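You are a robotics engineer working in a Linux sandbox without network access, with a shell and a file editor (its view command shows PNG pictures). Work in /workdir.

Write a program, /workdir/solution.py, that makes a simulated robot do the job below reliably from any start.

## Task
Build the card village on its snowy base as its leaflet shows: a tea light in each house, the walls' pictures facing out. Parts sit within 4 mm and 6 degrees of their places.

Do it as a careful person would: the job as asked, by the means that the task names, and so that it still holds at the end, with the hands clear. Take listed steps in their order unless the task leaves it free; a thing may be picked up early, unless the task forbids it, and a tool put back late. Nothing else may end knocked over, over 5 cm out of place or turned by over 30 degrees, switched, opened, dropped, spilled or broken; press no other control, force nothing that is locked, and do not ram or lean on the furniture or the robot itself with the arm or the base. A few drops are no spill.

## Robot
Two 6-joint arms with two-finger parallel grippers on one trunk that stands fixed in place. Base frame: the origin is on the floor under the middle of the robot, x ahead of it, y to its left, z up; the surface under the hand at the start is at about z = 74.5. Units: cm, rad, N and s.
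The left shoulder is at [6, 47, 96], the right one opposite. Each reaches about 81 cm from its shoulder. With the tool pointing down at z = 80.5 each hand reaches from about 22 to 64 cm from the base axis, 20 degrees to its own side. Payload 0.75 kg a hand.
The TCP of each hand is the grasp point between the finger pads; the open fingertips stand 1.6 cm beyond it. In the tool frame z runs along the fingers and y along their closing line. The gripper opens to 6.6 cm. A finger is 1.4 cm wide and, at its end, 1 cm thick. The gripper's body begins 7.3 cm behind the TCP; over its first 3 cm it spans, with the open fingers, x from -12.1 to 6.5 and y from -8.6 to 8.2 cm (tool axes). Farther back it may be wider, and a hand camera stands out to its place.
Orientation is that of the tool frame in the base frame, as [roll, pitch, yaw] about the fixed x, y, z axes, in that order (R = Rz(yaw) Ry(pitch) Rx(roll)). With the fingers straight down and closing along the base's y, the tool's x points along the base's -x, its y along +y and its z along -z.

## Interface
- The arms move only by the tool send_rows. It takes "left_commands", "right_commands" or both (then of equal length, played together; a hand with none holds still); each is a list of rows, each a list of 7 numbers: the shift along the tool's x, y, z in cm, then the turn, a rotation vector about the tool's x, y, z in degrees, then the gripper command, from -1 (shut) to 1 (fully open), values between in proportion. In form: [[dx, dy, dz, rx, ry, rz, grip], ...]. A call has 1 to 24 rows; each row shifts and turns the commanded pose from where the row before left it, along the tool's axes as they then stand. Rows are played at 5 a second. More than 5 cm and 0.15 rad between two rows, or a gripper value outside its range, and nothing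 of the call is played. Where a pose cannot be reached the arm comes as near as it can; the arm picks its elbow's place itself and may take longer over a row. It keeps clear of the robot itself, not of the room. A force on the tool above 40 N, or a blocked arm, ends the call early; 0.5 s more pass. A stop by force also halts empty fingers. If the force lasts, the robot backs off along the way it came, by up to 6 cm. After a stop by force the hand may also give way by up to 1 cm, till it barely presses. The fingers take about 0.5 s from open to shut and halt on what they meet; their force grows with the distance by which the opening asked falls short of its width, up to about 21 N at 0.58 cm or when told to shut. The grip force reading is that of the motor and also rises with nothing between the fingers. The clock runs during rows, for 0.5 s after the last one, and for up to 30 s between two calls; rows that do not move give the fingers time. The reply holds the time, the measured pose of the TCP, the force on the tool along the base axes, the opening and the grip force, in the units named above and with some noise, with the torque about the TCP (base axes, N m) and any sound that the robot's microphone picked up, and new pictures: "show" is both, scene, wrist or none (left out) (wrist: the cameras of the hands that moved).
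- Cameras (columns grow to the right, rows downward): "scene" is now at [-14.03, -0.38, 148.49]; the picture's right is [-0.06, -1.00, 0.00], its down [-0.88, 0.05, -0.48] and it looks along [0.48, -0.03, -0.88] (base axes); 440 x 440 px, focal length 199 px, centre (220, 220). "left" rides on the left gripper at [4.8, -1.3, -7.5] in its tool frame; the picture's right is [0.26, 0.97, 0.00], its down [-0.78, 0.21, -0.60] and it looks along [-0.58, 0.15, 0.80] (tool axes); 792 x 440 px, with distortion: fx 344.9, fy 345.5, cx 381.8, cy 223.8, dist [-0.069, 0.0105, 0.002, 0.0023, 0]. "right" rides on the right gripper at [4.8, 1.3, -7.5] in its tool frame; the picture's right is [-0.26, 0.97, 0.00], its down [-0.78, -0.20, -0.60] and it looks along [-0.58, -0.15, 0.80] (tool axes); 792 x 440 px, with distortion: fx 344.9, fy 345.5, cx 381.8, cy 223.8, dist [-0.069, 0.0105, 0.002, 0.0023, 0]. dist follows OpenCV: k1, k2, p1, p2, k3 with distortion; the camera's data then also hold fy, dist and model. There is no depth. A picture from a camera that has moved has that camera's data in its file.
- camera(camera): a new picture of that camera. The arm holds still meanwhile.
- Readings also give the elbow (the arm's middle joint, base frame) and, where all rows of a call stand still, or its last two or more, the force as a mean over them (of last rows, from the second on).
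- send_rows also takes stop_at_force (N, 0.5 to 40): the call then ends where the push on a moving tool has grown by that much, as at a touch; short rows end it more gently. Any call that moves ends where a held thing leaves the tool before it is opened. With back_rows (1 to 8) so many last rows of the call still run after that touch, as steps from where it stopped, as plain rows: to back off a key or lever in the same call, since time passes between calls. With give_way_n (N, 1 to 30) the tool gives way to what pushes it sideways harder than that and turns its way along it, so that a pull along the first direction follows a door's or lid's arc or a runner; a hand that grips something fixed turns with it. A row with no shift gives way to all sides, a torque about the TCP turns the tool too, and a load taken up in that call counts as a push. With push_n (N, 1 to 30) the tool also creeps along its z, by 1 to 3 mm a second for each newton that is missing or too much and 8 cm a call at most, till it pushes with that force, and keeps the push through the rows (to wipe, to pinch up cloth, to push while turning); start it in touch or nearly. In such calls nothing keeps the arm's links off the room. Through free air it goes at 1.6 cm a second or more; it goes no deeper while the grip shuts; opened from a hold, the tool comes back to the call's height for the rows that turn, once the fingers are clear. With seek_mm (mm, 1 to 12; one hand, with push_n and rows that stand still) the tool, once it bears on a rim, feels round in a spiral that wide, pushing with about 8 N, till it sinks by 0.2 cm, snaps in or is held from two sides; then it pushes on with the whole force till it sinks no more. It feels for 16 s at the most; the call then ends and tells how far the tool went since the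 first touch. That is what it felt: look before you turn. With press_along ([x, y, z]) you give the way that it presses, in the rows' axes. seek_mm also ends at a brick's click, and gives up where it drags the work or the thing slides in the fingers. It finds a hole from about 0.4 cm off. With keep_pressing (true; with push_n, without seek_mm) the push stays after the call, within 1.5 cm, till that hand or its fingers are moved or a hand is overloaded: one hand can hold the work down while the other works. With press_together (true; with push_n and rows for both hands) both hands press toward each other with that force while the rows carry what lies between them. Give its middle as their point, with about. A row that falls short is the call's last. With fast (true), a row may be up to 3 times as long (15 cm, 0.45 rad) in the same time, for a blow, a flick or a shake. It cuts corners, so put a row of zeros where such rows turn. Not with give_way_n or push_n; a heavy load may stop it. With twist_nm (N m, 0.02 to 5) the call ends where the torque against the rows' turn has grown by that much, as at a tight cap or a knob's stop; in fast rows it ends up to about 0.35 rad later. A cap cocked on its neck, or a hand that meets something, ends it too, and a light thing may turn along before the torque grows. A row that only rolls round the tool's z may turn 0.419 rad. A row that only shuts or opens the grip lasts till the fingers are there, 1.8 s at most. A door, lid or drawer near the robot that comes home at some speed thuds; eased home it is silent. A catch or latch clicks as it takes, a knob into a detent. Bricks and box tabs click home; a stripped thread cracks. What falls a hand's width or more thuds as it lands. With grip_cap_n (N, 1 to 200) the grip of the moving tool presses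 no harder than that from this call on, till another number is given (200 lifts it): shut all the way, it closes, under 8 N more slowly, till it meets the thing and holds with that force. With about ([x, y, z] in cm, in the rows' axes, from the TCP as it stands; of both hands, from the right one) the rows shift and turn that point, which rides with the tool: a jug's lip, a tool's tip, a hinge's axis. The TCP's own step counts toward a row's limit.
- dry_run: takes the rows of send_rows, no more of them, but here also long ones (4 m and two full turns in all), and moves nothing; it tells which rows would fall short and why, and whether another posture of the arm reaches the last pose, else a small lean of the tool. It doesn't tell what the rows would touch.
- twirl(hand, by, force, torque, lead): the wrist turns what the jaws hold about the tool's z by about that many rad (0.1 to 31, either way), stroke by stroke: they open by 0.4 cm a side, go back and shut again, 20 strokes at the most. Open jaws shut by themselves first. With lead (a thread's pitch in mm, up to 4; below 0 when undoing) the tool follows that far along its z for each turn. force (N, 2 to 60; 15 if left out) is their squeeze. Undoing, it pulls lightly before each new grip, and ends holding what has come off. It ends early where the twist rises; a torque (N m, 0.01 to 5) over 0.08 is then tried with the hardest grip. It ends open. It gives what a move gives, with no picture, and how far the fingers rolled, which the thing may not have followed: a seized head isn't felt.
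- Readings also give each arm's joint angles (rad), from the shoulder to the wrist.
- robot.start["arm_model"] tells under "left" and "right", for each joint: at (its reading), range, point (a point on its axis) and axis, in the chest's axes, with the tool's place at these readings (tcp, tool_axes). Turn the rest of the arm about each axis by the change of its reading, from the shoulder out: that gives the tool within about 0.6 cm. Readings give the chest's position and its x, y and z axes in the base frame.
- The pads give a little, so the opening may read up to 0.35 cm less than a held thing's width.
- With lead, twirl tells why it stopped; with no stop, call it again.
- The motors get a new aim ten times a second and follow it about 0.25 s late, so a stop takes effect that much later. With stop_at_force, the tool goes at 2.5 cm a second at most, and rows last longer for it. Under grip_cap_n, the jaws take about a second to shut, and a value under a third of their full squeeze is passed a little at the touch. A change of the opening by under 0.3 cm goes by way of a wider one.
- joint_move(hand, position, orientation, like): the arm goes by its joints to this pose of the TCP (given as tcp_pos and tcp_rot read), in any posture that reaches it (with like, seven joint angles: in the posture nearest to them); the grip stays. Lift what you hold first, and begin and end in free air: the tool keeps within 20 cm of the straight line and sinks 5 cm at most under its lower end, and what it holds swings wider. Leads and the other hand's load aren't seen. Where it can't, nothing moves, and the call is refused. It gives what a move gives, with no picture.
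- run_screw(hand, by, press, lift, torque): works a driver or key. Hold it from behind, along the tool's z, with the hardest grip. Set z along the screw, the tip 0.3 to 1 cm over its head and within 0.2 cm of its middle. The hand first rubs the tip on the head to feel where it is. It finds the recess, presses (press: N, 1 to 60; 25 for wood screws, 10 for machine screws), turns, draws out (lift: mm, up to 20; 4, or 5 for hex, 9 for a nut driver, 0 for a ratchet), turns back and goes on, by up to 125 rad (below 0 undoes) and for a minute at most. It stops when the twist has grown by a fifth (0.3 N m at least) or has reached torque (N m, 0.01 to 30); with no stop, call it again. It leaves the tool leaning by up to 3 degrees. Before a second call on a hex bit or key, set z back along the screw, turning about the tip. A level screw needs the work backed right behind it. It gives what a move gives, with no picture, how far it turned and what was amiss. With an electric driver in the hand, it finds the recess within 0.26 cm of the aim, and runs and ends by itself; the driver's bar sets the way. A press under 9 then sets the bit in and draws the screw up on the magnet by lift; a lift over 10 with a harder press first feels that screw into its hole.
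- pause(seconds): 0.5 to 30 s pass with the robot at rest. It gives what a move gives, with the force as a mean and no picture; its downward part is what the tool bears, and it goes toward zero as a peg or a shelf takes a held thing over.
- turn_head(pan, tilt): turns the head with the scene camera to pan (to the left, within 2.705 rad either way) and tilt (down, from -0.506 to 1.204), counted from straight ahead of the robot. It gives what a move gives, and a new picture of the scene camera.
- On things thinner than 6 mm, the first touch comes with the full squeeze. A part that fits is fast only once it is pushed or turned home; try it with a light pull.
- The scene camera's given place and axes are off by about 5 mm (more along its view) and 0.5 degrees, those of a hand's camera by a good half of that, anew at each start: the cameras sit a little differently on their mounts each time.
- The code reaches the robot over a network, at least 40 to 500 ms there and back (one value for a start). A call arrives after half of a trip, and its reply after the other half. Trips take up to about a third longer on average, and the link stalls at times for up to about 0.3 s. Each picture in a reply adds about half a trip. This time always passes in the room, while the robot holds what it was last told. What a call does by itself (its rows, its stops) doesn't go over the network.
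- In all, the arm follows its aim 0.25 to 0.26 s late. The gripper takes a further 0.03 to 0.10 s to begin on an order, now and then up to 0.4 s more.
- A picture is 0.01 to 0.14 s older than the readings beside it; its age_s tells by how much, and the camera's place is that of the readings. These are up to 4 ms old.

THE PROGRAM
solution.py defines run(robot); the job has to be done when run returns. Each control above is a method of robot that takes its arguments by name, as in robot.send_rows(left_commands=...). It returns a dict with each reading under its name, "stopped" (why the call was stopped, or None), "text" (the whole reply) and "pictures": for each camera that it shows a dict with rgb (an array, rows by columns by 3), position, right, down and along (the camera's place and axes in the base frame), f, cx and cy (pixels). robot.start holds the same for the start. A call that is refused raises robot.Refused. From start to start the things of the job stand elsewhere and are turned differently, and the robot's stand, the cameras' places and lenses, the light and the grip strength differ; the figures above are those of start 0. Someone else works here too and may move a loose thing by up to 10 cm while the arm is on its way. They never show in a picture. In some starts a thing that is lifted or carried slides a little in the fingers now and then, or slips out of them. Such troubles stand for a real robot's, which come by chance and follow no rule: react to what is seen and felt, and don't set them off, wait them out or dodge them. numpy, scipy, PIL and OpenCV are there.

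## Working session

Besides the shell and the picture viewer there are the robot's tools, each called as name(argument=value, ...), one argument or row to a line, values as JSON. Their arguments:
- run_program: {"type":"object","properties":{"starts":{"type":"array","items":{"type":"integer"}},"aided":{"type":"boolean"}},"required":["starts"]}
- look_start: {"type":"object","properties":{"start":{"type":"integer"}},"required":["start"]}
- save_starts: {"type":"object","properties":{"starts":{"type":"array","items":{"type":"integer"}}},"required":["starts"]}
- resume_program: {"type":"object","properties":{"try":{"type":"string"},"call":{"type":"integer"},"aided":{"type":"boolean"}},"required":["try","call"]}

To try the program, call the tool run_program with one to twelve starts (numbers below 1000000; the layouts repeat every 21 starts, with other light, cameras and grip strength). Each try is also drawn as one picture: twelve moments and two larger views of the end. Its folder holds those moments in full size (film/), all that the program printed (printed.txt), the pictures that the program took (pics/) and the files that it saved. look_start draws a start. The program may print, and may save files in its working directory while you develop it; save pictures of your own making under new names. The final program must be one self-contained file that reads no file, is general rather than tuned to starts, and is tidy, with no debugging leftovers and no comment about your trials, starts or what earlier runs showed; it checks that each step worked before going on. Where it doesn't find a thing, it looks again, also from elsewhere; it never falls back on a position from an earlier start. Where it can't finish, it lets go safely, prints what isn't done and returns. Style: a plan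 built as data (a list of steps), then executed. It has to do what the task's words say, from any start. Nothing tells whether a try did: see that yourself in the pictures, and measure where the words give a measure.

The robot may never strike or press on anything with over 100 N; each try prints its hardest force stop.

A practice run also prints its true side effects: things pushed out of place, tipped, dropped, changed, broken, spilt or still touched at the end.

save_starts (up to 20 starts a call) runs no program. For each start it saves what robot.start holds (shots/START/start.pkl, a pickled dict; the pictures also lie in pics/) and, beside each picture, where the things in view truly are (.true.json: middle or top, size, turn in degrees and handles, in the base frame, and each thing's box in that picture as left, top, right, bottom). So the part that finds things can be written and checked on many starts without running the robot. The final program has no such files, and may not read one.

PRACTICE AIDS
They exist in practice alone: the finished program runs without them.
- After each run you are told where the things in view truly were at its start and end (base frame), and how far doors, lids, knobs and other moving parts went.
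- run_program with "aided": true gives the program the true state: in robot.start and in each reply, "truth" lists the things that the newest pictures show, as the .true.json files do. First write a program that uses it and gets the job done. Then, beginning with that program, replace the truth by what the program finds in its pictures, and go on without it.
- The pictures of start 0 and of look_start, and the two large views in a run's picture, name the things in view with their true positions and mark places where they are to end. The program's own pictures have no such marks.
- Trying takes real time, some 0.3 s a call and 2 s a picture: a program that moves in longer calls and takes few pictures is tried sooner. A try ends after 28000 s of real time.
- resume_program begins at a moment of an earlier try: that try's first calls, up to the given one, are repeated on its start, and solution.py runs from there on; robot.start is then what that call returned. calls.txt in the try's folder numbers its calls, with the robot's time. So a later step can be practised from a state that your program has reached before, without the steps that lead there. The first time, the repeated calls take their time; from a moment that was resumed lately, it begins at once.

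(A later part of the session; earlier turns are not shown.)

```bash
cd /workdir && ls && wc -l src/*.py && cat dev/mk.sh && cat src/a_geom.py src/b_shapes.py
```

```text
__pycache__
dev
pics
runs
shots
solution.py
src
start0
tmp
  155 src/a_geom.py
  259 src/b_shapes.py
  234 src/c_vision.py
   85 src/d_search.py
  178 src/e_arm.py
  276 src/f_bench.py
  263 src/g_route.py
  134 src/h_survey.py
  207 src/i_build.py
   99 src/j_run.py
 1890 total
#!/bin/bash
cd /workdir; cat src/*.py dev/harness.py dev/aid.py dev/$1.py > solution.py; python -m py_compile solution.py && echo ok
import collections
import contextlib
import functools
import itertools

import cv2
import numpy as np
from scipy.ndimage import binary_dilation, binary_erosion
from scipy.optimize import least_squares
from scipy.spatial import ConvexHull
from scipy.spatial.transform import Rotation

# ---------------------------------------------------------------- poses (4 x 4, cm)

X, Y, Z = np.eye(3)
DEG = np.pi / 180
TABLE = 74.5


def shift(x=0.0, y=0.0, z=0.0):
    T = np.eye(4)
    T[:3, 3] = x, y, z
    return T


def spin(vector):
    T = np.eye(4)
    T[:3, :3] = cv2.Rodrigues(np.asarray(vector, float))[0]
    return T


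def turn(axis, degrees):
    return spin(axis * degrees * DEG)


def inverse(T):
    out = np.eye(4)
    out[:3, :3] = T[:3, :3].T
    out[:3, 3] = -T[:3, :3].T @ T[:3, 3]
    return out


def apply(T, points):
    return np.asarray(points, float) @ T[:3, :3].T + T[:3, 3]


def step(twist):
    """The pose that a shift and a rotation vector lead to."""
    T = spin(twist[3:])
    T[:3, 3] = twist[:3]
    return T


def steps(twists):
    """The same for many twists."""
    poses = np.tile(np.eye(4), (len(twists), 1, 1))
    poses[:, :3, :3], poses[:, :3, 3] = Rotation.from_rotvec(twists[:, 3:]).as_matrix(), twists[:, :3]
    return poses


def between(A, B):
    """Shift and rotation vector from pose A to pose B, in the axes of A."""
    T = inverse(A) @ B
    return np.r_[T[:3, 3], Rotation.from_matrix(T[:3, :3]).as_rotvec()]


def apart(A, B):
    """Distance (cm) and angle (degrees) between two poses."""
    twist = between(A, B)
    return np.linalg.norm(twist[:3]), np.linalg.norm(twist[3:]) / DEG


def blend(A, B, part):
    return A @ step(between(A, B) * part)


def adjoint(T):
    R = T[:3, :3]
    return np.block([[R, np.cross(T[:3, 3], R.T).T], [np.zeros((3, 3)), R]])


def yaw(T):
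    return np.arctan2(T[1, 0], T[0, 0]) / DEG


def spread(*sizes):
    """Six sizes in cm and rad, from two or six in cm and degrees."""
    return np.repeat(sizes, 6 // len(sizes)) * np.repeat([1, DEG], 3)


def unit(v):
    return v / np.maximum(np.linalg.norm(v, axis=-1, keepdims=True), 1e-9)


# ---------------------------------------------------------------- arm kinematics

SIGN = {"left": 1, "right": -1}
UPPER_ARM, UPPER_BEND, FOREARM, WRIST_TO_TCP = 30.59, 0.1962, 30.0, 19.97
LIMITS = np.array([[-3.054, 3.054], [-1.815, 1.2217], [0.035, 3.1067],
                   [-3.054, 3.054], [-1.8326, 2.199], [-3.054, 3.054]])
DOWN = turn(Y, 180)


def shoulder(side):
    return np.array([6.0, 47.0 * SIGN[side], 96.0])


def chain(side, q):
    """The frames of the six joints and of the tool."""
    up = -SIGN[side] * Z
    frames = [shift(*shoulder(side)) @ spin(up * q[0])]
    frames.append(frames[-1] @ spin(Y * q[1]))
    elbow = UPPER_ARM * np.array([np.sin(UPPER_BEND), 0, np.cos(UPPER_BEND)])
    frames.append(frames[-1] @ shift(*elbow) @ spin(Y * q[2]))
    frames.append(frames[-1] @ shift(z=FOREARM) @ spin(up * q[3]))
    frames.append(frames[-1] @ spin(Y * q[4]))
    frames.append(frames[-1] @ spin(up * q[5]))
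    frames.append(frames[-1] @ shift(z=WRIST_TO_TCP))
    return frames


def forward(side, q):
    return chain(side, q)[-1]


def jacobian(side, q):
    """The tool's twist, in its own axes, for each joint's turn."""
    frames = chain(side, q)
    axes = np.array([F[:3, 1] if i in (1, 2, 4) else -SIGN[side] * F[:3, 2] for i, F in enumerate(frames[:6])])
    arms = frames[6][:3, 3] - np.array([F[:3, 3] for F in frames[:6]])
    R = frames[6][:3, :3]
    return np.vstack([(np.cross(axes, arms) @ R).T, (axes @ R).T])


def joints_for(side, T):
    """Joint angles (elbow up, wrist bent down) for one tool pose or many; NaN beyond the arm's length."""
    x, y, z = np.moveaxis(T[..., :3, 3] - T[..., :3, 2] * WRIST_TO_TCP - shoulder(side), -1, 0)
    cosine = (x * x + y * y + z * z - UPPER_ARM ** 2 - FOREARM ** 2) / (2 * UPPER_ARM * FOREARM)
    heading, bend = np.arctan2(y, x), np.arccos(np.where(abs(cosine) < 1, cosine, np.nan))
    lean = np.arctan2(np.hypot(x, y), z) - np.arctan2(FOREARM * np.sin(bend), UPPER_ARM + FOREARM * cosine)
    c, s, ch, sh = np.cos(lean + bend), np.sin(lean + bend), np.cos(heading), np.sin(heading)
    axes = np.array([[ch * c, sh * c, -s], [-sh, ch, 0 * c], [ch * s, sh * s, c]])
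    M, g = np.einsum("ij...,...jk->ik...", axes, T[..., :3, :3]), -SIGN[side]
    return np.stack([g * heading, lean - UPPER_BEND, bend + UPPER_BEND, g * np.arctan2(M[1, 2], M[0, 2]),
                     np.arccos(np.clip(M[2, 2], -1, 1)), g * np.arctan2(M[2, 1], -M[2, 0])], -1)


def mount(side):
    """The hand camera's nominal pose in the tool frame."""
    g = SIGN[side]
    u, _, v = np.linalg.svd(np.array([[0.256 * g, 0.967, 0], [-0.776, 0.205 * g, -0.597], [-0.577, 0.153 * g, 0.803]]).T)
    T = shift(4.81, -1.29 * g, -7.47)
    T[:3, :3] = u @ v
    return T



# ---------------------------------------------------------------- what the things look like

RED, BLUE, FIR, MINT = (165, 38, 34), (75, 135, 175), (38, 108, 60), (145, 178, 148)
WHITE, CREAM, FLAME, BRICK = (220, 220, 218), (225, 218, 198), (215, 170, 75), (115, 52, 42)
WOOD, GRAVEL, RING, KRAFT = (175, 145, 102), (150, 135, 112), (175, 160, 135), (170, 140, 100)
CUT, STAR, SHADE = (165, 155, 135), (190, 150, 35), (85, 60, 35)
PAINT = {"red": RED, "blue": BLUE}

BOARD = 1.4             # thickness of the base and of the rack
CARD = 0.3              # thickness of a card
TAB = 0.8               # length of the tab under a card
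TAB_WIDTH = {"door": 4.0, "gable": 2.8, "window": 3.4, "short": 3.0, "tall": 5.4}
PLOTS = {"red": (-4.9, 1.2), "blue": (4.9, 1.2)}
LAWNS = {"red": (-12.6, -2.2), "blue": (12.6, -2.2)}
RACK_ROWS = {-3.1: (-22.05, "red window, short, blue window, red door, short, red window"),
             3.1: (-19.95, "blue door, tall, red gable, blue window, blue gable, tall")}
RACK_PITCH = 8.4
WALL_OFFSET = 2.95      # from the middle of a plot to its slots
WALL_SIDES = (("door", 0), ("window", 90), ("gable", 180), ("window", 270))
EAVES = {"red": 5.0, "blue": 7.0}
GABLE = 3.15            # height of a gable above the eaves
RIDGE = 4.06            # height of a roof's ridge above its lower edges
OPEN = 6.6              # the gripper's full opening


def rectangle(x, y, half_x, half_y):
    return np.array([(x - half_x, y - half_y), (x + half_x, y - half_y),
                     (x + half_x, y + half_y), (x - half_x, y + half_y)])


def circle(x, y, radius, count=48, arc=360):
    angles = np.linspace(0, arc * DEG, count, endpoint=arc < 360)
    return np.c_[x + radius * np.cos(angles), y + radius * np.sin(angles)]


def mirrored(right_half):
    """The whole outline of a shape that is symmetric about x = 0."""
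    half = np.array(right_half, float)
    return np.vstack([half, half[half[:, 0] > 0][::-1] * (-1, 1)])


def flat(points, z=0.0):
    return np.c_[points, np.full(len(points), z)]


def box(xs, ys, zs):
    return np.array(list(itertools.product(xs, ys, zs)), float)


class Shape:
    """A thing's coloured edges and patches, the triangles that hide what lies behind, and its bulk."""

    def __init__(self):
        self.edges = np.zeros((0, 15))      # point, tangent, face normal, colour inside, colour outside
        self.patches = np.zeros((0, 10))    # point, normal, colour, whether it is present
        self.triangles = np.zeros((0, 3, 3))
        self.hulls = []
        self.hides_itself = False

    def line(self, frame, corners, inside, outside=None, closed=True, gap=0.3):
        """Edges in the plane z = 0 of a frame, seen from +z, with the inside to their left."""
        corners = np.asarray(corners, float)
        ends = np.roll(corners, -1, 0)
        for a, b in list(zip(corners, ends))[:None if closed else -1]:
            count = max(1, round(np.linalg.norm(b - a) / gap))
            points = apply(frame, flat(a + (b - a) * (np.arange(count)[:, None] + 0.5) / count))
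            rest = np.r_[frame[:3, :2] @ unit(b - a), frame[:3, 2], inside, outside or (np.nan,) * 3]
            self.edges = np.vstack([self.edges, np.c_[points, np.tile(rest, (count, 1))]])

    def paint(self, frame, points, colour, present=True):
        """Spots, seen from +z, that have a colour or must not have it."""
        rest = np.r_[frame[:3, 2], colour, present]
        self.patches = np.vstack([self.patches, np.c_[apply(frame, flat(points)), np.tile(rest, (len(points), 1))]])

    def sheet(self, frame, corners, thickness=CARD):
        """A convex plate below the plane z = 0 of a frame."""
        p = apply(frame, flat(corners, -thickness / 2))
        self.triangles = np.vstack([self.triangles, [(p[0], p[i], p[i + 1]) for i in range(1, len(p) - 1)]])
        self.hulls.append(ConvexHull(apply(frame, np.vstack([flat(corners), flat(corners, -thickness)]))))

    def block(self, corners):
        self.hulls.append(ConvexHull(corners))
        self.triangles = np.vstack([self.triangles, corners[self.hulls[-1].simplices]])

    def corners(self):
        return np.vstack([hull.points[hull.vertices] for hull in self.hulls])

    def bounds(self):
        return self.corners.min(0)[:, None], self.corners.max(0)[:, None]

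    def dots(self):
        """Points all over the surface."""
        points = []
        for a, b, c in np.vstack([hull.points[hull.simplices] for hull in self.hulls]):
            count = int(max(np.linalg.norm([a - b, b - c, c - a], axis=1)) / 0.4) + 1
            i, j = np.triu_indices(count + 1)
            points.append(a + np.outer(i, b - a) / count + np.outer(j - i, c - a) / count)
        points = np.vstack([self.corners] + points)
        pitch = max(0.7, np.ptp(points, axis=0).max() / 25)
        return points[np.unique(np.floor(points / pitch), axis=0, return_index=True)[1]]

    def planes(self):
        """The bounding planes of each hull, as many for each."""
        sets = [np.unique(hull.equations.round(5), axis=0) for hull in self.hulls]
        return np.array([np.resize(planes, (max(map(len, sets)), 4)) for planes in sets], np.float32)

    def gap(self, pose, points):
        """The least distance between the shape, standing at a pose, and some points."""
        back = inverse(pose)
        local = (back[:3, :3] @ points.T + back[:3, 3:]).astype(np.float32)
        low, high = self.bounds
        local = local[:, ((local > low - 4) & (local < high + 4)).all(0)]
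        return float((self.planes[..., :3] @ local + self.planes[..., 3:]).max(1).min(initial=4.0))


def base_shape():
    """Base frame: z = 0 on its top, x toward the blue plot, the paths on the side of -y."""
    shape, top = Shape(), np.eye(4)
    shape.line(top, rectangle(0, 0, 16, 5.75), WHITE, WOOD, gap=0.6)
    shape.paint(top, box((-15, -10, 0, 10, 15), (-4.9, 1.5, 4.7), [0])[:, :2], WHITE)
    for colour, (x, y) in PLOTS.items():
        for kind, side in WALL_SIDES:
            frame = shift(x, y) @ turn(Z, side)
            shape.line(frame, [(-3.1, -3.5), (3.1, -3.5)], PAINT[colour], WHITE, False)
            shape.line(frame, rectangle(0, -WALL_OFFSET, TAB_WIDTH[kind] / 2 + 0.16, 0.285)[::-1], PAINT[colour], WHITE)
        for side in (-1, 1):
            shape.line(top, [(x + 1.1 * side, -4 - 1.6 * side), (x + 1.1 * side, -4 + 1.6 * side)], GRAVEL, WHITE, False)
        shape.line(shift(x, y, 0.4), circle(0, 0, 2.35), RING)
        shape.line(top, circle(*LAWNS[colour], 2.305), MINT, WHITE)
        shape.paint(top, np.vstack([rectangle(x, y, 2.7, 2.7), circle(x, y, 1.2, 6)]), PAINT[colour])
        shape.paint(top, rectangle(*LAWNS[colour], 1.0, 1.2), MINT)
    shape.block(box((-16, 16), (-5.75, 5.75), (-BOARD, 0)))
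    return shape


@functools.lru_cache(None)
def rack_shape(empty_slots=()):
    """Rack frame: z = 0 on its top, x along its rows, the cards' pictures on the side of -y."""
    shape = Shape()
    for x, y, kind in empty_slots:
        shape.line(np.eye(4), rectangle(x, y, TAB_WIDTH[kind] / 2 + 0.08, 0.17)[::-1], WOOD, SHADE)
    shape.block(box((-25.9, 25.9), (-5.1, 5.1), (-BOARD, 0)))
    return shape


def card_outline(kind, colour):
    if kind == "short":
        return mirrored([(1.2, -TAB), (1.5, 0.35 - TAB), (1.5, 0), (2.7, 0), (2.7, 0.25), (1.62, 2.2), (2.25, 2.2), (1.25, 4.2),
                         (1.75, 4.2), (0.78, 6.0), (0.45, 6.0), (0.18, 5.4), (0.18, 3.0)])
    if kind == "tall":
        return mirrored([(0, 3.0), (0.18, 3.0), (0.18, 0.6), (0.45, 0), (2.7, 0), (2.7, 0.25), (1.72, 2.2), (2.3, 2.2),
                         (1.32, 4.2), (1.8, 4.2), (0.9, 6.0), (1.3, 6.0), (0.65, 7.6), (0.9, 7.6), (0, 9.2)])
    tab, eaves = TAB_WIDTH[kind] / 2, EAVES[colour]
    top = [(2.75, 0), (2.75, eaves)] if kind == "window" else [(3.1, 0), (3.1, eaves + 0.05), (0, eaves + GABLE)]
    return mirrored([(tab - 0.3, -TAB), (tab, 0.35 - TAB), (tab, 0)] + top)


def card_shape(kind, colour):
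    """Card frame: x along the card, z up from its shoulders, the picture on the side of -y."""
    shape, outline = Shape(), card_outline(kind, colour)
    front = turn(X, 90) @ shift(z=CARD / 2)
    paint = PAINT.get(colour, FIR)
    plain = {"door": [(-2.2, 1.2), (2.2, 1.2), (-2.1, 3.2), (2.1, 3.2), (0, EAVES.get(colour, 0) + 0.6)],
             "gable": [(-1.6, 1.4), (1.6, 1.4), (0, 2.4), (-1.6, 3.6), (1.6, 3.6)],
             "window": [(-1.4, 0.7), (1.4, 0.7), (0, 1.0), (0, 3.7)],
             "short": [(-1.2, 1.0), (1.2, 1.0), (0, 1.6), (-0.8, 3), (0.8, 3)],
             "tall": [(-1.2, 1.4), (1.2, 1.4), (0, 3.6), (0, 4.8), (0, 6.2)]}[kind]
    for face, tone in ((front, paint), (turn(Z, 180) @ front, KRAFT if colour else FIR)):
        shape.line(face, outline, tone)
        if tone != KRAFT:
            shape.paint(face, plain, tone)
    shape.edges[(shape.edges[:, 2] > 7.5) & (kind == "tall"), 9:12] = STAR
    for a, b in zip(outline, np.roll(outline, -1, 0)):
        length, slope = np.linalg.norm(b - a), np.arctan2(*(b - a)[::-1]) / DEG
        if length > 1.5 and min(abs(a[0]), abs(b[0])) != 0.18:
            for side in (0, 180):
                strip = turn(X, 90) @ shift(*(a + b) / 2) @ turn(Z, slope) @ turn(X, 90) @ turn(Z, side)
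                shape.line(strip, [(-length / 2, -CARD / 2), (length / 2, -CARD / 2)], CUT, closed=False, gap=0.45)
    if kind == "window":
        rows = (2.55,) if colour == "red" else (2.15, 5.15)
    else:
        rows = (5.15,) if (kind, colour) == ("door", "blue") else ()
    for x, z in itertools.product((-1.4, 1.4), rows):
        shape.line(front, rectangle(x, z, 0.8, 0.95)[::-1], paint, WHITE)
    if kind == "door":
        arch = np.vstack([(1.2, 0.1), circle(0, 2.35, 1.2, 13, 180), (-1.2, 0.1)])
        shape.line(front, arch[::-1], paint, WHITE, False)
    if kind == "gable":
        shape.line(front, circle(0, EAVES[colour] + 0.25, 0.95, 24)[::-1], paint, WHITE)
    upper = outline[outline[:, 1] >= 0]
    shape.sheet(front, upper[ConvexHull(upper).vertices])
    if kind != "tall":
        shape.sheet(front, rectangle(0, -TAB / 2, TAB_WIDTH[kind] / 2, TAB / 2))
    return shape


def roof_shape():
    """Roof frame: z = 0 under its lower edges, the ridge along y."""
    shape, length = Shape(), 3.83 * np.sqrt(2)
    shape.hides_itself = True
    for side in (0, 180):
        slope = turn(Z, side) @ shift(z=RIDGE) @ turn(Y, 45)
        shape.line(slope, rectangle(length / 2, 0, length / 2, 3.8), WHITE, closed=False)
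        shape.sheet(slope, rectangle(length / 2, 0, length / 2, 3.8))
        shape.paint(slope, box((2, 4.5), (-3, 0, 3), [0])[:, :2], WHITE)
        shape.paint(slope, box([0.5], (-3, 3), [0])[:, :2], WHITE)
        shape.paint(turn(Z, side), [(5.2, -2.5), (5.2, 2.5), (-2.8, 5.2), (2.8, 5.2)], WHITE, False)
    for side, foot in ((0, RIDGE), (90, RIDGE - 0.8), (180, RIDGE), (270, RIDGE - 0.8)):
        wall = turn(Z, side) @ turn(X, 90) @ shift(z=0.8)
        shape.line(wall, [(-0.8, 5.6), (-0.8, RIDGE - 0.8), (0, foot), (0.8, RIDGE - 0.8), (0.8, 5.6)], BRICK, closed=False)
        shape.paint(wall, [(0, 4.4), (0, 5.2)], BRICK)
    shape.block(box((-0.8, 0.8), (-0.8, 0.8), (3.3, 6.1)))
    return shape


def light_shape():
    """Tea light frame: z = 0 under the middle of its body."""
    shape, top = Shape(), shift(z=1.7)
    shape.line(top, circle(0, 0, 1.9), CREAM)
    shape.paint(top, circle(0, 0, 1.3, 10), CREAM)
    shape.paint(shift(z=2.5), [(0, 0)], FLAME)
    shape.paint(np.eye(4), circle(0, 0, 3.4, 10), CREAM, False)
    shape.sheet(top, circle(0, 0, 1.9, 10), 1.7)
    shape.block(box((-0.35, 0.35), (-0.35, 0.35), (1.7, 3.6)))
    return shape


@functools.lru_cache(None)
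def part_shape(kind, colour):
    return roof_shape() if kind == "roof" else light_shape() if kind == "light" else card_shape(kind, colour)


@functools.lru_cache(None)
def hand_shape(side, opening):
    """Tool frame: two fingers, their rail, the camera, a bracket and the wrist."""
    shape = Shape()
    for way in (-1, 1):
        cuts = ((1.6, 0.68, (0, 0.45)), (-5.4, 2.7, (0.4, 2.3)), (-7.0, 2.7, (0.5, 2.3)))
        shape.block(np.vstack([box((-x, x), way * (opening / 2 + np.array(ys)), [z]) for z, x, ys in cuts]))
        shape.block(box((-2.8, 2.8), way * (opening / 2 + np.array([2.0, 4.5])), (-7.0, -5.1)))
    half = max(7.9, 5.4 + opening / 2)
    shape.block(box((-2.8, 2.8), (-half, half), (-10.5, -7.0)))
    shape.hulls.append(ConvexHull(mount(side)[:3, 3] + box((-1.3, 1.8), (-1.3, 1.3), (-2.5, 0.6))))
    shape.block(box((-12.4, -2), (-2.6, 2.6), (-14, -8.8)))
    shape.block(box((-4.5, 4.5), (-4.5, 4.5), (-24, -10.5)))
    return shape


def forearm_shape():
    """In the frame of the fourth joint, from the wrist back past the elbow."""
    shape = Shape()
    shape.block(box((-4, 4), (-4.5, 4.5), (-FOREARM - 4, 0)))
    return shape
```

```bash
cd /workdir && cat src/c_vision.py
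```

```text
# ---------------------------------------------------------------- fitting shapes to pictures

def tint(rgb):
    """Hue and saturation of colours, whatever their brightness."""
    logs = np.log(np.maximum(rgb, 0) + 12.0)
    return logs[..., ::2] - logs[..., 1:2]


def likeness(seen, wanted, breadth=0.2):
    """How well seen colours fit wanted ones, from 0 to 1."""
    want = tint(wanted)
    width = breadth * (1 + np.linalg.norm(want, axis=-1))
    hue = ((tint(seen) - want) ** 2).sum(-1) / width ** 2
    level = np.log((seen.max(-1) + 5) / (wanted.max(-1) + 5))
    return np.exp(-0.5 * (hue + (np.maximum(level - 0.3, 0) / 0.25) ** 2 + (np.minimum(level + 0.8, 0) / 0.4) ** 2))


class Body:
    """Anything whose pose is estimated: a thing on the table or a hand."""

    def __init__(self, name, pose, shape=None):
        self.name, self.pose, self.shape = name, pose, shape or Shape()

    def covers(self, points, margin):
        """Which points lie over or under the body, or within a margin of that."""
        low, high = self.shape.bounds
        local = apply(inverse(self.pose), points)[..., :2]
        return ((local > low[:2, 0] - margin) & (local < high[:2, 0] + margin)).all(-1)


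def mesh(bodies):
    """The triangles of some bodies, in the room."""
    return np.vstack([np.zeros((0, 3, 3))] + [apply(body.pose, body.shape.triangles) for body in bodies])


class Tie:
    """The belief that a body stands at anchor.pose @ offset (or at offset), give or take sigma (cm, degrees)."""

    def __init__(self, body, offset, sigma, anchor=None):
        self.body, self.offset, self.anchor = body, offset, anchor
        self.sigma = spread(*sigma)


class View:
    """A picture, taken by a camera that rides on a body."""

    def __init__(self, picture, body, mounting, balance=1.0, arms=()):
        self.rgb, self.body, self.mounting, self.balance, self.arms = picture["rgb"], body, mounting, balance, list(arms)
        self.focal = np.array([picture["f"], picture.get("fy", picture["f"])])
        self.centre = np.array([picture["cx"], picture["cy"]])
        self.distortion = picture.get("dist", np.zeros(5))
        self.size = np.array(self.rgb.shape[1::-1])

    def image(self):
        return cv2.GaussianBlur((self.rgb * self.balance).astype(np.float32), (0, 0), 0.7)

    @property
    def pose(self):
        return self.body.pose @ self.mounting

    def pixels(self, points):
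        """Where points of the room lie in the picture; far outside it if they are out of sight."""
        local = apply(inverse(self.pose), points)
        depth = np.maximum(local[..., 2], 0.5)
        x, y = np.clip(local[..., 0] / depth, -1.8, 1.8), np.clip(local[..., 1] / depth, -1.8, 1.8)
        k1, k2, p1, p2, _ = self.distortion
        r2 = x * x + y * y
        scale = 1 + r2 * (k1 + k2 * r2)
        bent = np.stack([x * scale + 2 * p1 * x * y + p2 * (r2 + 2 * x * x),
                         y * scale + 2 * p2 * x * y + p1 * (r2 + 2 * y * y)], -1)
        return np.where(local[..., 2:] > 0.5, bent * self.focal + self.centre, -1e3)

    def shows(self, pixels, border=3):
        return ((pixels > border) & (pixels < self.size - 1 - border)).all(-1)

    def colours(self, pixels):
        grid = pixels.reshape(-1, pixels.shape[-2], 2).astype(np.float32)
        parts = [cv2.remap(self.image, grid[i:i + 30000], None, cv2.INTER_LINEAR, borderMode=cv2.BORDER_REPLICATE)
                 for i in range(0, len(grid), 30000)]
        return np.vstack(parts).reshape(*pixels.shape[:-1], 3)

    def sees(self, points, bodies, border=3):
        """Which points are in the picture, and behind neither these bodies nor the arms."""
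        seen = self.shows(self.pixels(points), border)
        rays, corners = points[seen] - self.pose[:3, 3], mesh([*bodies, *self.arms]) - self.pose[:3, 3]
        volume = np.linalg.det(corners)
        walls = np.cross(corners, np.roll(corners, -1, 1)) * np.sign(volume)[:, None, None]
        a, b, c = rays.astype(np.float32) @ walls.transpose(1, 2, 0).astype(np.float32)
        reach = 1 - 0.35 / np.linalg.norm(rays, axis=1, keepdims=True)
        seen[seen] = ~((a > 0) & (b > 0) & (c > 0) & ((a + b + c) * reach > abs(volume))).any(1)
        return seen


class Edges:
    """The edges of some bodies that a view should show, and where the picture has them."""

    def __init__(self, view, bodies, blockers):
        self.view, self.bodies = view, bodies
        eye = view.pose[:3, 3]
        rows, owners = [np.zeros((0, 15))], [np.zeros(0, int)]
        for index, body in enumerate(bodies):
            edges = body.shape.edges
            points = apply(body.pose, edges[:, :3])
            facing = (unit(eye - points) * (edges[:, 6:9] @ body.pose[:3, :3].T)).sum(1) > 0.04
            keep = np.flatnonzero(facing & view.shows(view.pixels(points)))
            if len(keep):
                keep = keep[view.sees(points[keep], [b for b in blockers if b is not body or b.shape.hides_itself])]
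            rows.append(edges[keep])
            owners.append(np.full(len(keep), index))
        self.rows, self.owner = np.vstack(rows), np.concatenate(owners)
        points, tangents, normals = self.placed(0), self.placed(3), self.placed(6)
        self.plain = (unit(eye - points) * normals).sum(1) > 0.2        # not seen at a graze
        self.start = view.pixels(points)
        along = unit(view.pixels(points + 0.01 * tangents) - self.start)
        self.inward = along[:, ::-1] * (1, -1)

    def placed(self, column):
        """Points (column 0) or directions of the edges in the room."""
        poses = np.array([b.pose for b in self.bodies])[self.owner]
        turned = np.einsum("nij,nj->ni", poses[:, :3, :3], self.rows[:, column:column + 3])
        return turned + poses[:, :3, 3] if column == 0 else turned

    def scores(self, reach):
        """For each edge, how much each place across it, up to reach pixels off, looks like that edge."""
        offsets = np.arange(-reach - 3, reach + 3.1, 0.5)
        seen = self.view.colours(self.start[:, None] + offsets[:, None] * self.inward[:, None])
        inside, outside = self.rows[:, None, 9:12], self.rows[:, None, 12:15]
        change = seen[:, 7:-5] - seen[:, 5:-7]
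        strength = np.linalg.norm(change, axis=-1)
        like = likeness(seen, inside)
        within, beyond = like[:, 10:-2], like[:, 2:-10]
        agree = np.maximum((unit(change) * unit(np.nan_to_num(inside - outside))).sum(-1), 0)
        differ = np.maximum(1 - beyond / np.maximum(within, 0.05), 0.25)
        known = np.isfinite(outside[..., 0])
        trust = within * np.where(known, agree ** 2, differ)
        return offsets[6:-6], strength * np.where(known, agree, 1), trust

    def match(self, reach):
        """Finds each edge within reach pixels: sets its offset and the weight of the find."""
        offsets, strength, trust = self.scores(reach + 0.5)
        before, here, after = strength[:, :-2], strength[:, 1:-1], strength[:, 2:]
        quality = ((here >= before) & (here > after)) * trust[:, 1:-1] * here ** 2 / (here ** 2 + 64)
        best = (quality * np.sqrt(here) * np.exp(-(offsets[1:-1] / reach) ** 2)).argmax(1)
        at = np.arange(len(best)), best
        bow = np.minimum(before[at] - 2 * here[at] + after[at], -1e-6)
        self.found = offsets[1:-1][best] + 0.25 * np.clip((before[at] - after[at]) / bow, -1, 1)
        self.weight = np.where(quality[at] > 0.1, quality[at], 0)

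    def errors(self):
        """Each edge's distance from its find in pixels, and how that changes as its point moves in the room."""
        points = self.placed(0)
        pixels = self.view.pixels(points)
        slopes = np.stack([((self.view.pixels(points + 0.01 * axis) - pixels) * self.inward).sum(1) / 0.01
                           for axis in (X, Y, Z)], 1)
        return ((pixels - self.start) * self.inward).sum(1) - self.found, slopes, points


def leverage(pose, points, slopes):
    """Carries slopes at points over to a twist of the pose that the points ride on."""
    R = pose[:3, :3]
    return np.c_[slopes @ R, np.cross(points - pose[:3, 3], slopes) @ R]


def solve(sets, ties, scale):
    """One robust least-squares step for all tied bodies; returns the covariance of each."""
    free = list(dict.fromkeys(tie.body for tie in ties))
    slot = {body: slice(6 * i, 6 * i + 6) for i, body in enumerate(free)}
    rows, errors = [], []
    for tie in ties:
        J = np.zeros((6, 6 * len(free)))
        J[:, slot[tie.body]] = np.eye(6)
        if tie.anchor in slot:
            J[:, slot[tie.anchor]] = -adjoint(inverse(tie.offset))
        expected = tie.offset if tie.anchor is None else tie.anchor.pose @ tie.offset
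        rows.append(J / tie.sigma[:, None])
        errors.append(between(expected, tie.body.pose) / tie.sigma)
    for edges in sets:
        error, slopes, points = edges.errors()
        J = np.zeros((len(error), 6 * len(free)))
        if edges.view.body in slot:
            J[:, slot[edges.view.body]] -= leverage(edges.view.body.pose, points, slopes)
        for index, body in enumerate(edges.bodies):
            if body in slot:
                own = edges.owner == index
                J[own, slot[body]] += leverage(body.pose, points[own], slopes[own])
        weight = np.sqrt(edges.weight) / (1 + (error / scale) ** 2) / max(scale, 0.8)
        rows.append(J * weight[:, None])
        errors.append(error * weight)
    J, error = np.vstack(rows), np.concatenate(errors)
    covariance = np.linalg.inv(J.T @ J)
    change = -covariance @ (J.T @ error)
    for body in free:
        body.pose = body.pose @ step(change[slot[body]])
    return {body: covariance[slot[body], slot[body]] for body in free}


def fit(views, bodies, blockers, ties, reaches):
    """Moves the tied bodies till the shapes match the pictures, searching ever more narrowly."""
    for reach in reaches:
        sets = [edges for edges in (Edges(view, bodies, blockers) for view in views) if len(edges.rows)]
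        for edges in sets:
            edges.match(reach)
        for scale in (reach / 1.5, reach / 2.5, reach / 3):
            covariance = solve(sets, ties, scale)
    return sets, covariance


def support(sets, *bodies):
    """How many edges of some bodies the pictures confirm, and how many they should show."""
    good = total = 0
    for edges in sets:
        own = edges.plain & np.isin(edges.owner, [i for i, body in enumerate(edges.bodies) if body in bodies])
        good += (own & (edges.weight > 0) & (abs(edges.errors()[0]) < 1.0)).sum()
        total += own.sum()
    return good, total


def slide(view, bodies, blockers, reach):
    """The shift of the picture, up to reach pixels, that best lays the shapes' colours on it."""
    edges = Edges(view, bodies, blockers)
    if not len(edges.rows):
        return np.zeros(2)
    every = slice(None, None, max(1, len(edges.rows) // 250))
    start, inward, inside = edges.start[every], edges.inward[every], edges.rows[every, 9:12]
    best = np.zeros(2)
    for span, pitch in ((reach, 4), (4, 1)):
        grid = best + np.array(list(itertools.product(np.arange(-span, span + 1, pitch), repeat=2)))
        within, beyond = (likeness(view.colours(start + grid[:, None] + d * inward), inside) for d in (pitch + 1, -pitch - 1))
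        score = (within * (1 - beyond)).sum(1) * (1 - 0.2 * (grid ** 2).sum(1) / reach ** 2)
        best = grid[score.argmax()]
    return best
```

```bash
cd /workdir && cat src/e_arm.py
```

```text
# ---------------------------------------------------------------- one arm

class Trouble(Exception):
    """A step did not go as it should."""


class NoWay(Trouble):
    """A hand cannot get somewhere."""


def read_pose(reply, side):
    T = shift(*reply[side + "_tcp_pos"])
    T[:3, :3] = Rotation.from_euler("xyz", reply[side + "_tcp_rot"]).as_matrix()
    return T


class Arm:
    """An arm with soft joints, whose readings are corrected by what its camera sees."""

    # Likely sizes of the errors: joint zeros, the shoulder's place, the camera's seat.
    DOUBT = np.r_[np.array([1.2, 1, 1.5, 3, 3, 3]) * DEG, 1.2, 1.2, 0.4, spread(0.35, 0.35)]

    def __init__(self, robot, side):
        self.robot, self.side = robot, side
        self.errors, self.sightings, self.trim = np.zeros(15), [], np.eye(4)
        self.lead = np.array([[5, -4, -7, 3, 2, 4], [-6, -32, -20, -4, -8, -7]]) / 1000    # aim less reading, each way
        self.hand, self.forearm = Body(side + " hand", np.eye(4)), Body(side + " forearm", np.eye(4), forearm_shape())
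        self.grip, self.held, self.hold = OPEN, None, None
        self.read(robot.start)
        self.aim = self.q

    def read(self, reply):
        self.reply = reply
        self.q = joints_for(self.side, read_pose(reply, self.side))
        if np.isnan(self.q).any():
            self.q = np.delete(reply[self.side + "_joint angles"], 2)
        self.opening = reply[self.side + "_gripper_width"]
        self.refresh()

    def refresh(self):
        self.hand.pose, self.forearm.pose = self.tool(self.q), self.frames(self.q)[3]
        self.hand.shape = hand_shape(self.side, round(self.opening, 1))
        if self.held:
            self.held.pose = self.hand.pose @ self.hold

    def frames(self, q):
        return self.trim @ shift(*self.errors[6:9]) @ np.array(chain(self.side, q + self.errors[:6]))

    def tool(self, q):
        return self.frames(q)[-1]

    @property
    def mounting(self):
        return mount(self.side) @ step(self.errors[9:])

    def postures(self, poses):
        """The readings that put the tool at poses, and how far (rad) each stays from the end of the arm's range."""
        q = joints_for(self.side, inverse(self.trim @ shift(*self.errors[6:9])) @ poses) - self.errors[:6]
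        ends = 6 * (np.ptp(LIMITS, axis=1) / 2 - abs(q - LIMITS.mean(1))).min(-1)
        return q, np.nan_to_num(np.minimum.reduce([q[..., 2] - UPPER_BEND, q[..., 4], ends]))

    def posture(self, pose, spare=0.3):
        q, ease = self.postures(pose)
        return q if ease > spare else None

    def calibrate(self):
        """Finds the errors that best explain where the camera was seen to be at each reading; returns the worst misfit (cm)."""
        def misfit(e):
            rows = [between(shift(*e[6:9]) @ forward(self.side, q + e[:6]) @ mount(self.side) @ step(e[9:]), seen)
                    / spread(0.06, 0.12) for q, seen in self.sightings]
            return np.concatenate(rows + [e / self.DOUBT])
        self.errors = least_squares(misfit, self.errors, loss="soft_l1", f_scale=2, x_scale=self.DOUBT, ftol=1e-4).x
        self.refresh()
        return max(apart(self.tool(q) @ self.mounting, seen)[0] for q, seen in self.sightings)

    def anchor(self):
        """Makes the commanded pose a known one."""
        position, orientation = (list(self.reply[f"{self.side}_tcp_{name}"]) for name in ("pos", "rot"))
        self.aim, like = self.q, list(self.reply[self.side + "_joint angles"])
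        with contextlib.suppress(self.robot.Refused):
            self.read(self.robot.joint_move(hand=self.side, position=position, orientation=orientation, like=like))

    def row(self, twist):
        return [*map(float, twist / spread(1, 1)), float(np.clip(2 * self.grip / OPEN - 1, -1, 1))]

    def play(self, aims, **options):
        """Sends the joints through these aims."""
        rows, last = [], self.aim
        for aim in aims:
            distance, angle = apart(forward(self.side, last), forward(self.side, aim))
            stops = [forward(self.side, q) for q in np.linspace(last, aim, 2 + int(max(distance / 4.5, angle / 7.5)))]
            rows += [self.row(twist) for twist in map(between, stops, stops[1:])]
            last = aim
        for first in range(0, len(rows), 24):
            reply = self.robot.send_rows(**{self.side + "_commands": rows[first:first + 24]}, **options)
            self.read(reply)
            if reply["stopped"] or "out of reach" in reply["text"]:
                self.anchor()
                raise Trouble(f"the {self.side} arm was stopped: {reply['stopped'] or 'out of reach'}")
        self.aim = last

    def jaws(self, opening):
        self.grip = opening
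        self.play([self.aim] * 3)

    def relax(self):
        """Aims about where the joints are, so that the hand pushes on nothing."""
        behind = np.clip(self.aim - self.q, self.lead[1], self.lead[0])
        behind[1] = self.lead[:, 1].mean()
        self.play(np.linspace(self.aim, self.q + behind, 4)[1:])

    @property
    def strain(self):
        """How far (cm) the tool is held back from its aim by more than the joints' friction."""
        behind = self.aim - self.q
        return np.linalg.norm(jacobian(self.side, self.q)[:3] @ (behind - np.clip(behind, self.lead[1], self.lead[0])))

    def follow(self, path):
        """Goes through these readings, aiming past them by as much as the joints trail."""
        path = np.array(path)
        ways = np.tanh(np.diff(path, axis=0, prepend=[self.q]) / 0.001)
        lead, aims = np.clip(self.aim - self.q, self.lead[1], self.lead[0]), []
        for q, way in zip(path, ways):
            lead = lead + abs(way) * (np.where(way > 0, *self.lead) - lead)
            aims.append(q + lead)
        self.play(aims)

    def line(self, pose, pace=0.5):
        """Moves the tool straight to a pose, by about pace cm a row."""
        distance, angle = apart(self.hand.pose, pose)
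        count = int(max(distance, angle / 5) / pace) + 1
        path = [self.posture(blend(self.hand.pose, pose, (i + 1) / count), 0.1) for i in range(count)]
        if any(q is None for q in path) or abs(np.diff([self.q] + path, axis=0)).max() > 0.5:
            raise NoWay(f"the {self.side} arm cannot go straight there")
        self.follow(path)

    def levers(self, offset):
        """How a frame at an offset from the tool moves, in its own axes, for each joint's turn."""
        return adjoint(inverse(offset)) @ jacobian(self.side, self.q + self.errors[:6])

    def settle(self, goal, offset, tolerance, height=0.0, tries=10):
        """Nudges the joints till a frame at an offset from the tool is at its goal; returns the error left, in tolerances.

        With a height, the frame stays that far above the goal, on the arc along which the shoulder alone would lower it."""
        weigh, grain = np.diag(1 / spread(*tolerance)), np.array([1.5, 1, 1, 0.6, 0.6, 1.2]) * DEG
        if height:
            arc = self.levers(offset)[:, 1] / self.levers(offset)[2, 1]
            goal = goal @ step(height * arc)
            weigh[:2, 2] = -weigh[:2, :2] @ arc[:2]
        for left in range(tries, -1, -1):
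            error = weigh @ between(self.hand.pose @ offset, goal)
            if abs(error).max() < 1 or self.strain > 1.2 or not left:
                return abs(error).max()
            J = weigh @ self.levers(offset)
            change = 0.85 * np.linalg.solve(J.T @ J + np.diag(grain ** -2.0), J.T @ error)
            way = np.sign(change) * (abs(change) * np.linalg.norm(J, axis=0) > 0.35)
            slack = way * np.where(way > 0, *self.lead) - 0.1 * np.ptp(self.lead, axis=0)
            before, further = self.q, np.maximum(way * (self.aim - self.q), slack)
            self.play(np.linspace(self.aim, np.where(way, self.q + change + way * further, self.aim), 4)[1:])
            for row, sign in enumerate((1, -1)):
                moved = (way == sign) & (sign * (self.q - before) > 0.002)
                self.lead[row, moved] += 0.3 * np.clip(self.aim - self.q - self.lead[row], -0.01, 0.01)[moved]

    def sink(self, depth, upright=True):
        """Lowers the load with the wrist left still: straight down, or by the shoulder alone."""
        levers, change = self.levers(self.hold)[:3, :3], np.zeros(6)
        change[:3] = np.linalg.solve(levers, -depth * Z) if upright else -depth * Y / levers[2, 1]
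        start, moving = self.q + np.where(change > 0, *self.lead), abs(change) > 0.003
        self.play([np.where(moving, start + part * change, self.aim) for part in np.linspace(0, 1, 3 + int(depth / 0.25))])

    def wriggle(self):
        """Shakes the wrist and the heading loose while the shoulder keeps pressing."""
        middle = np.where(np.arange(6) == 1, self.aim, self.q + self.lead.mean(0) / 2 + (self.aim - self.q) / 2)
        swing = (np.ptp(self.lead, axis=0) / 2 + (0.001, 0, 0, 0.006, 0.006, 0.014)) * (1, 0, 1, 1, 1, 1)
        phases = np.outer(np.arange(12), (1, 0, 1, 1, 1, 1.5)) * np.pi / 3 + (0, 0, 0.5 * np.pi, 0, 0.5 * np.pi, 0)
        self.play([*(middle + swing * np.sin(phases)), middle])
```

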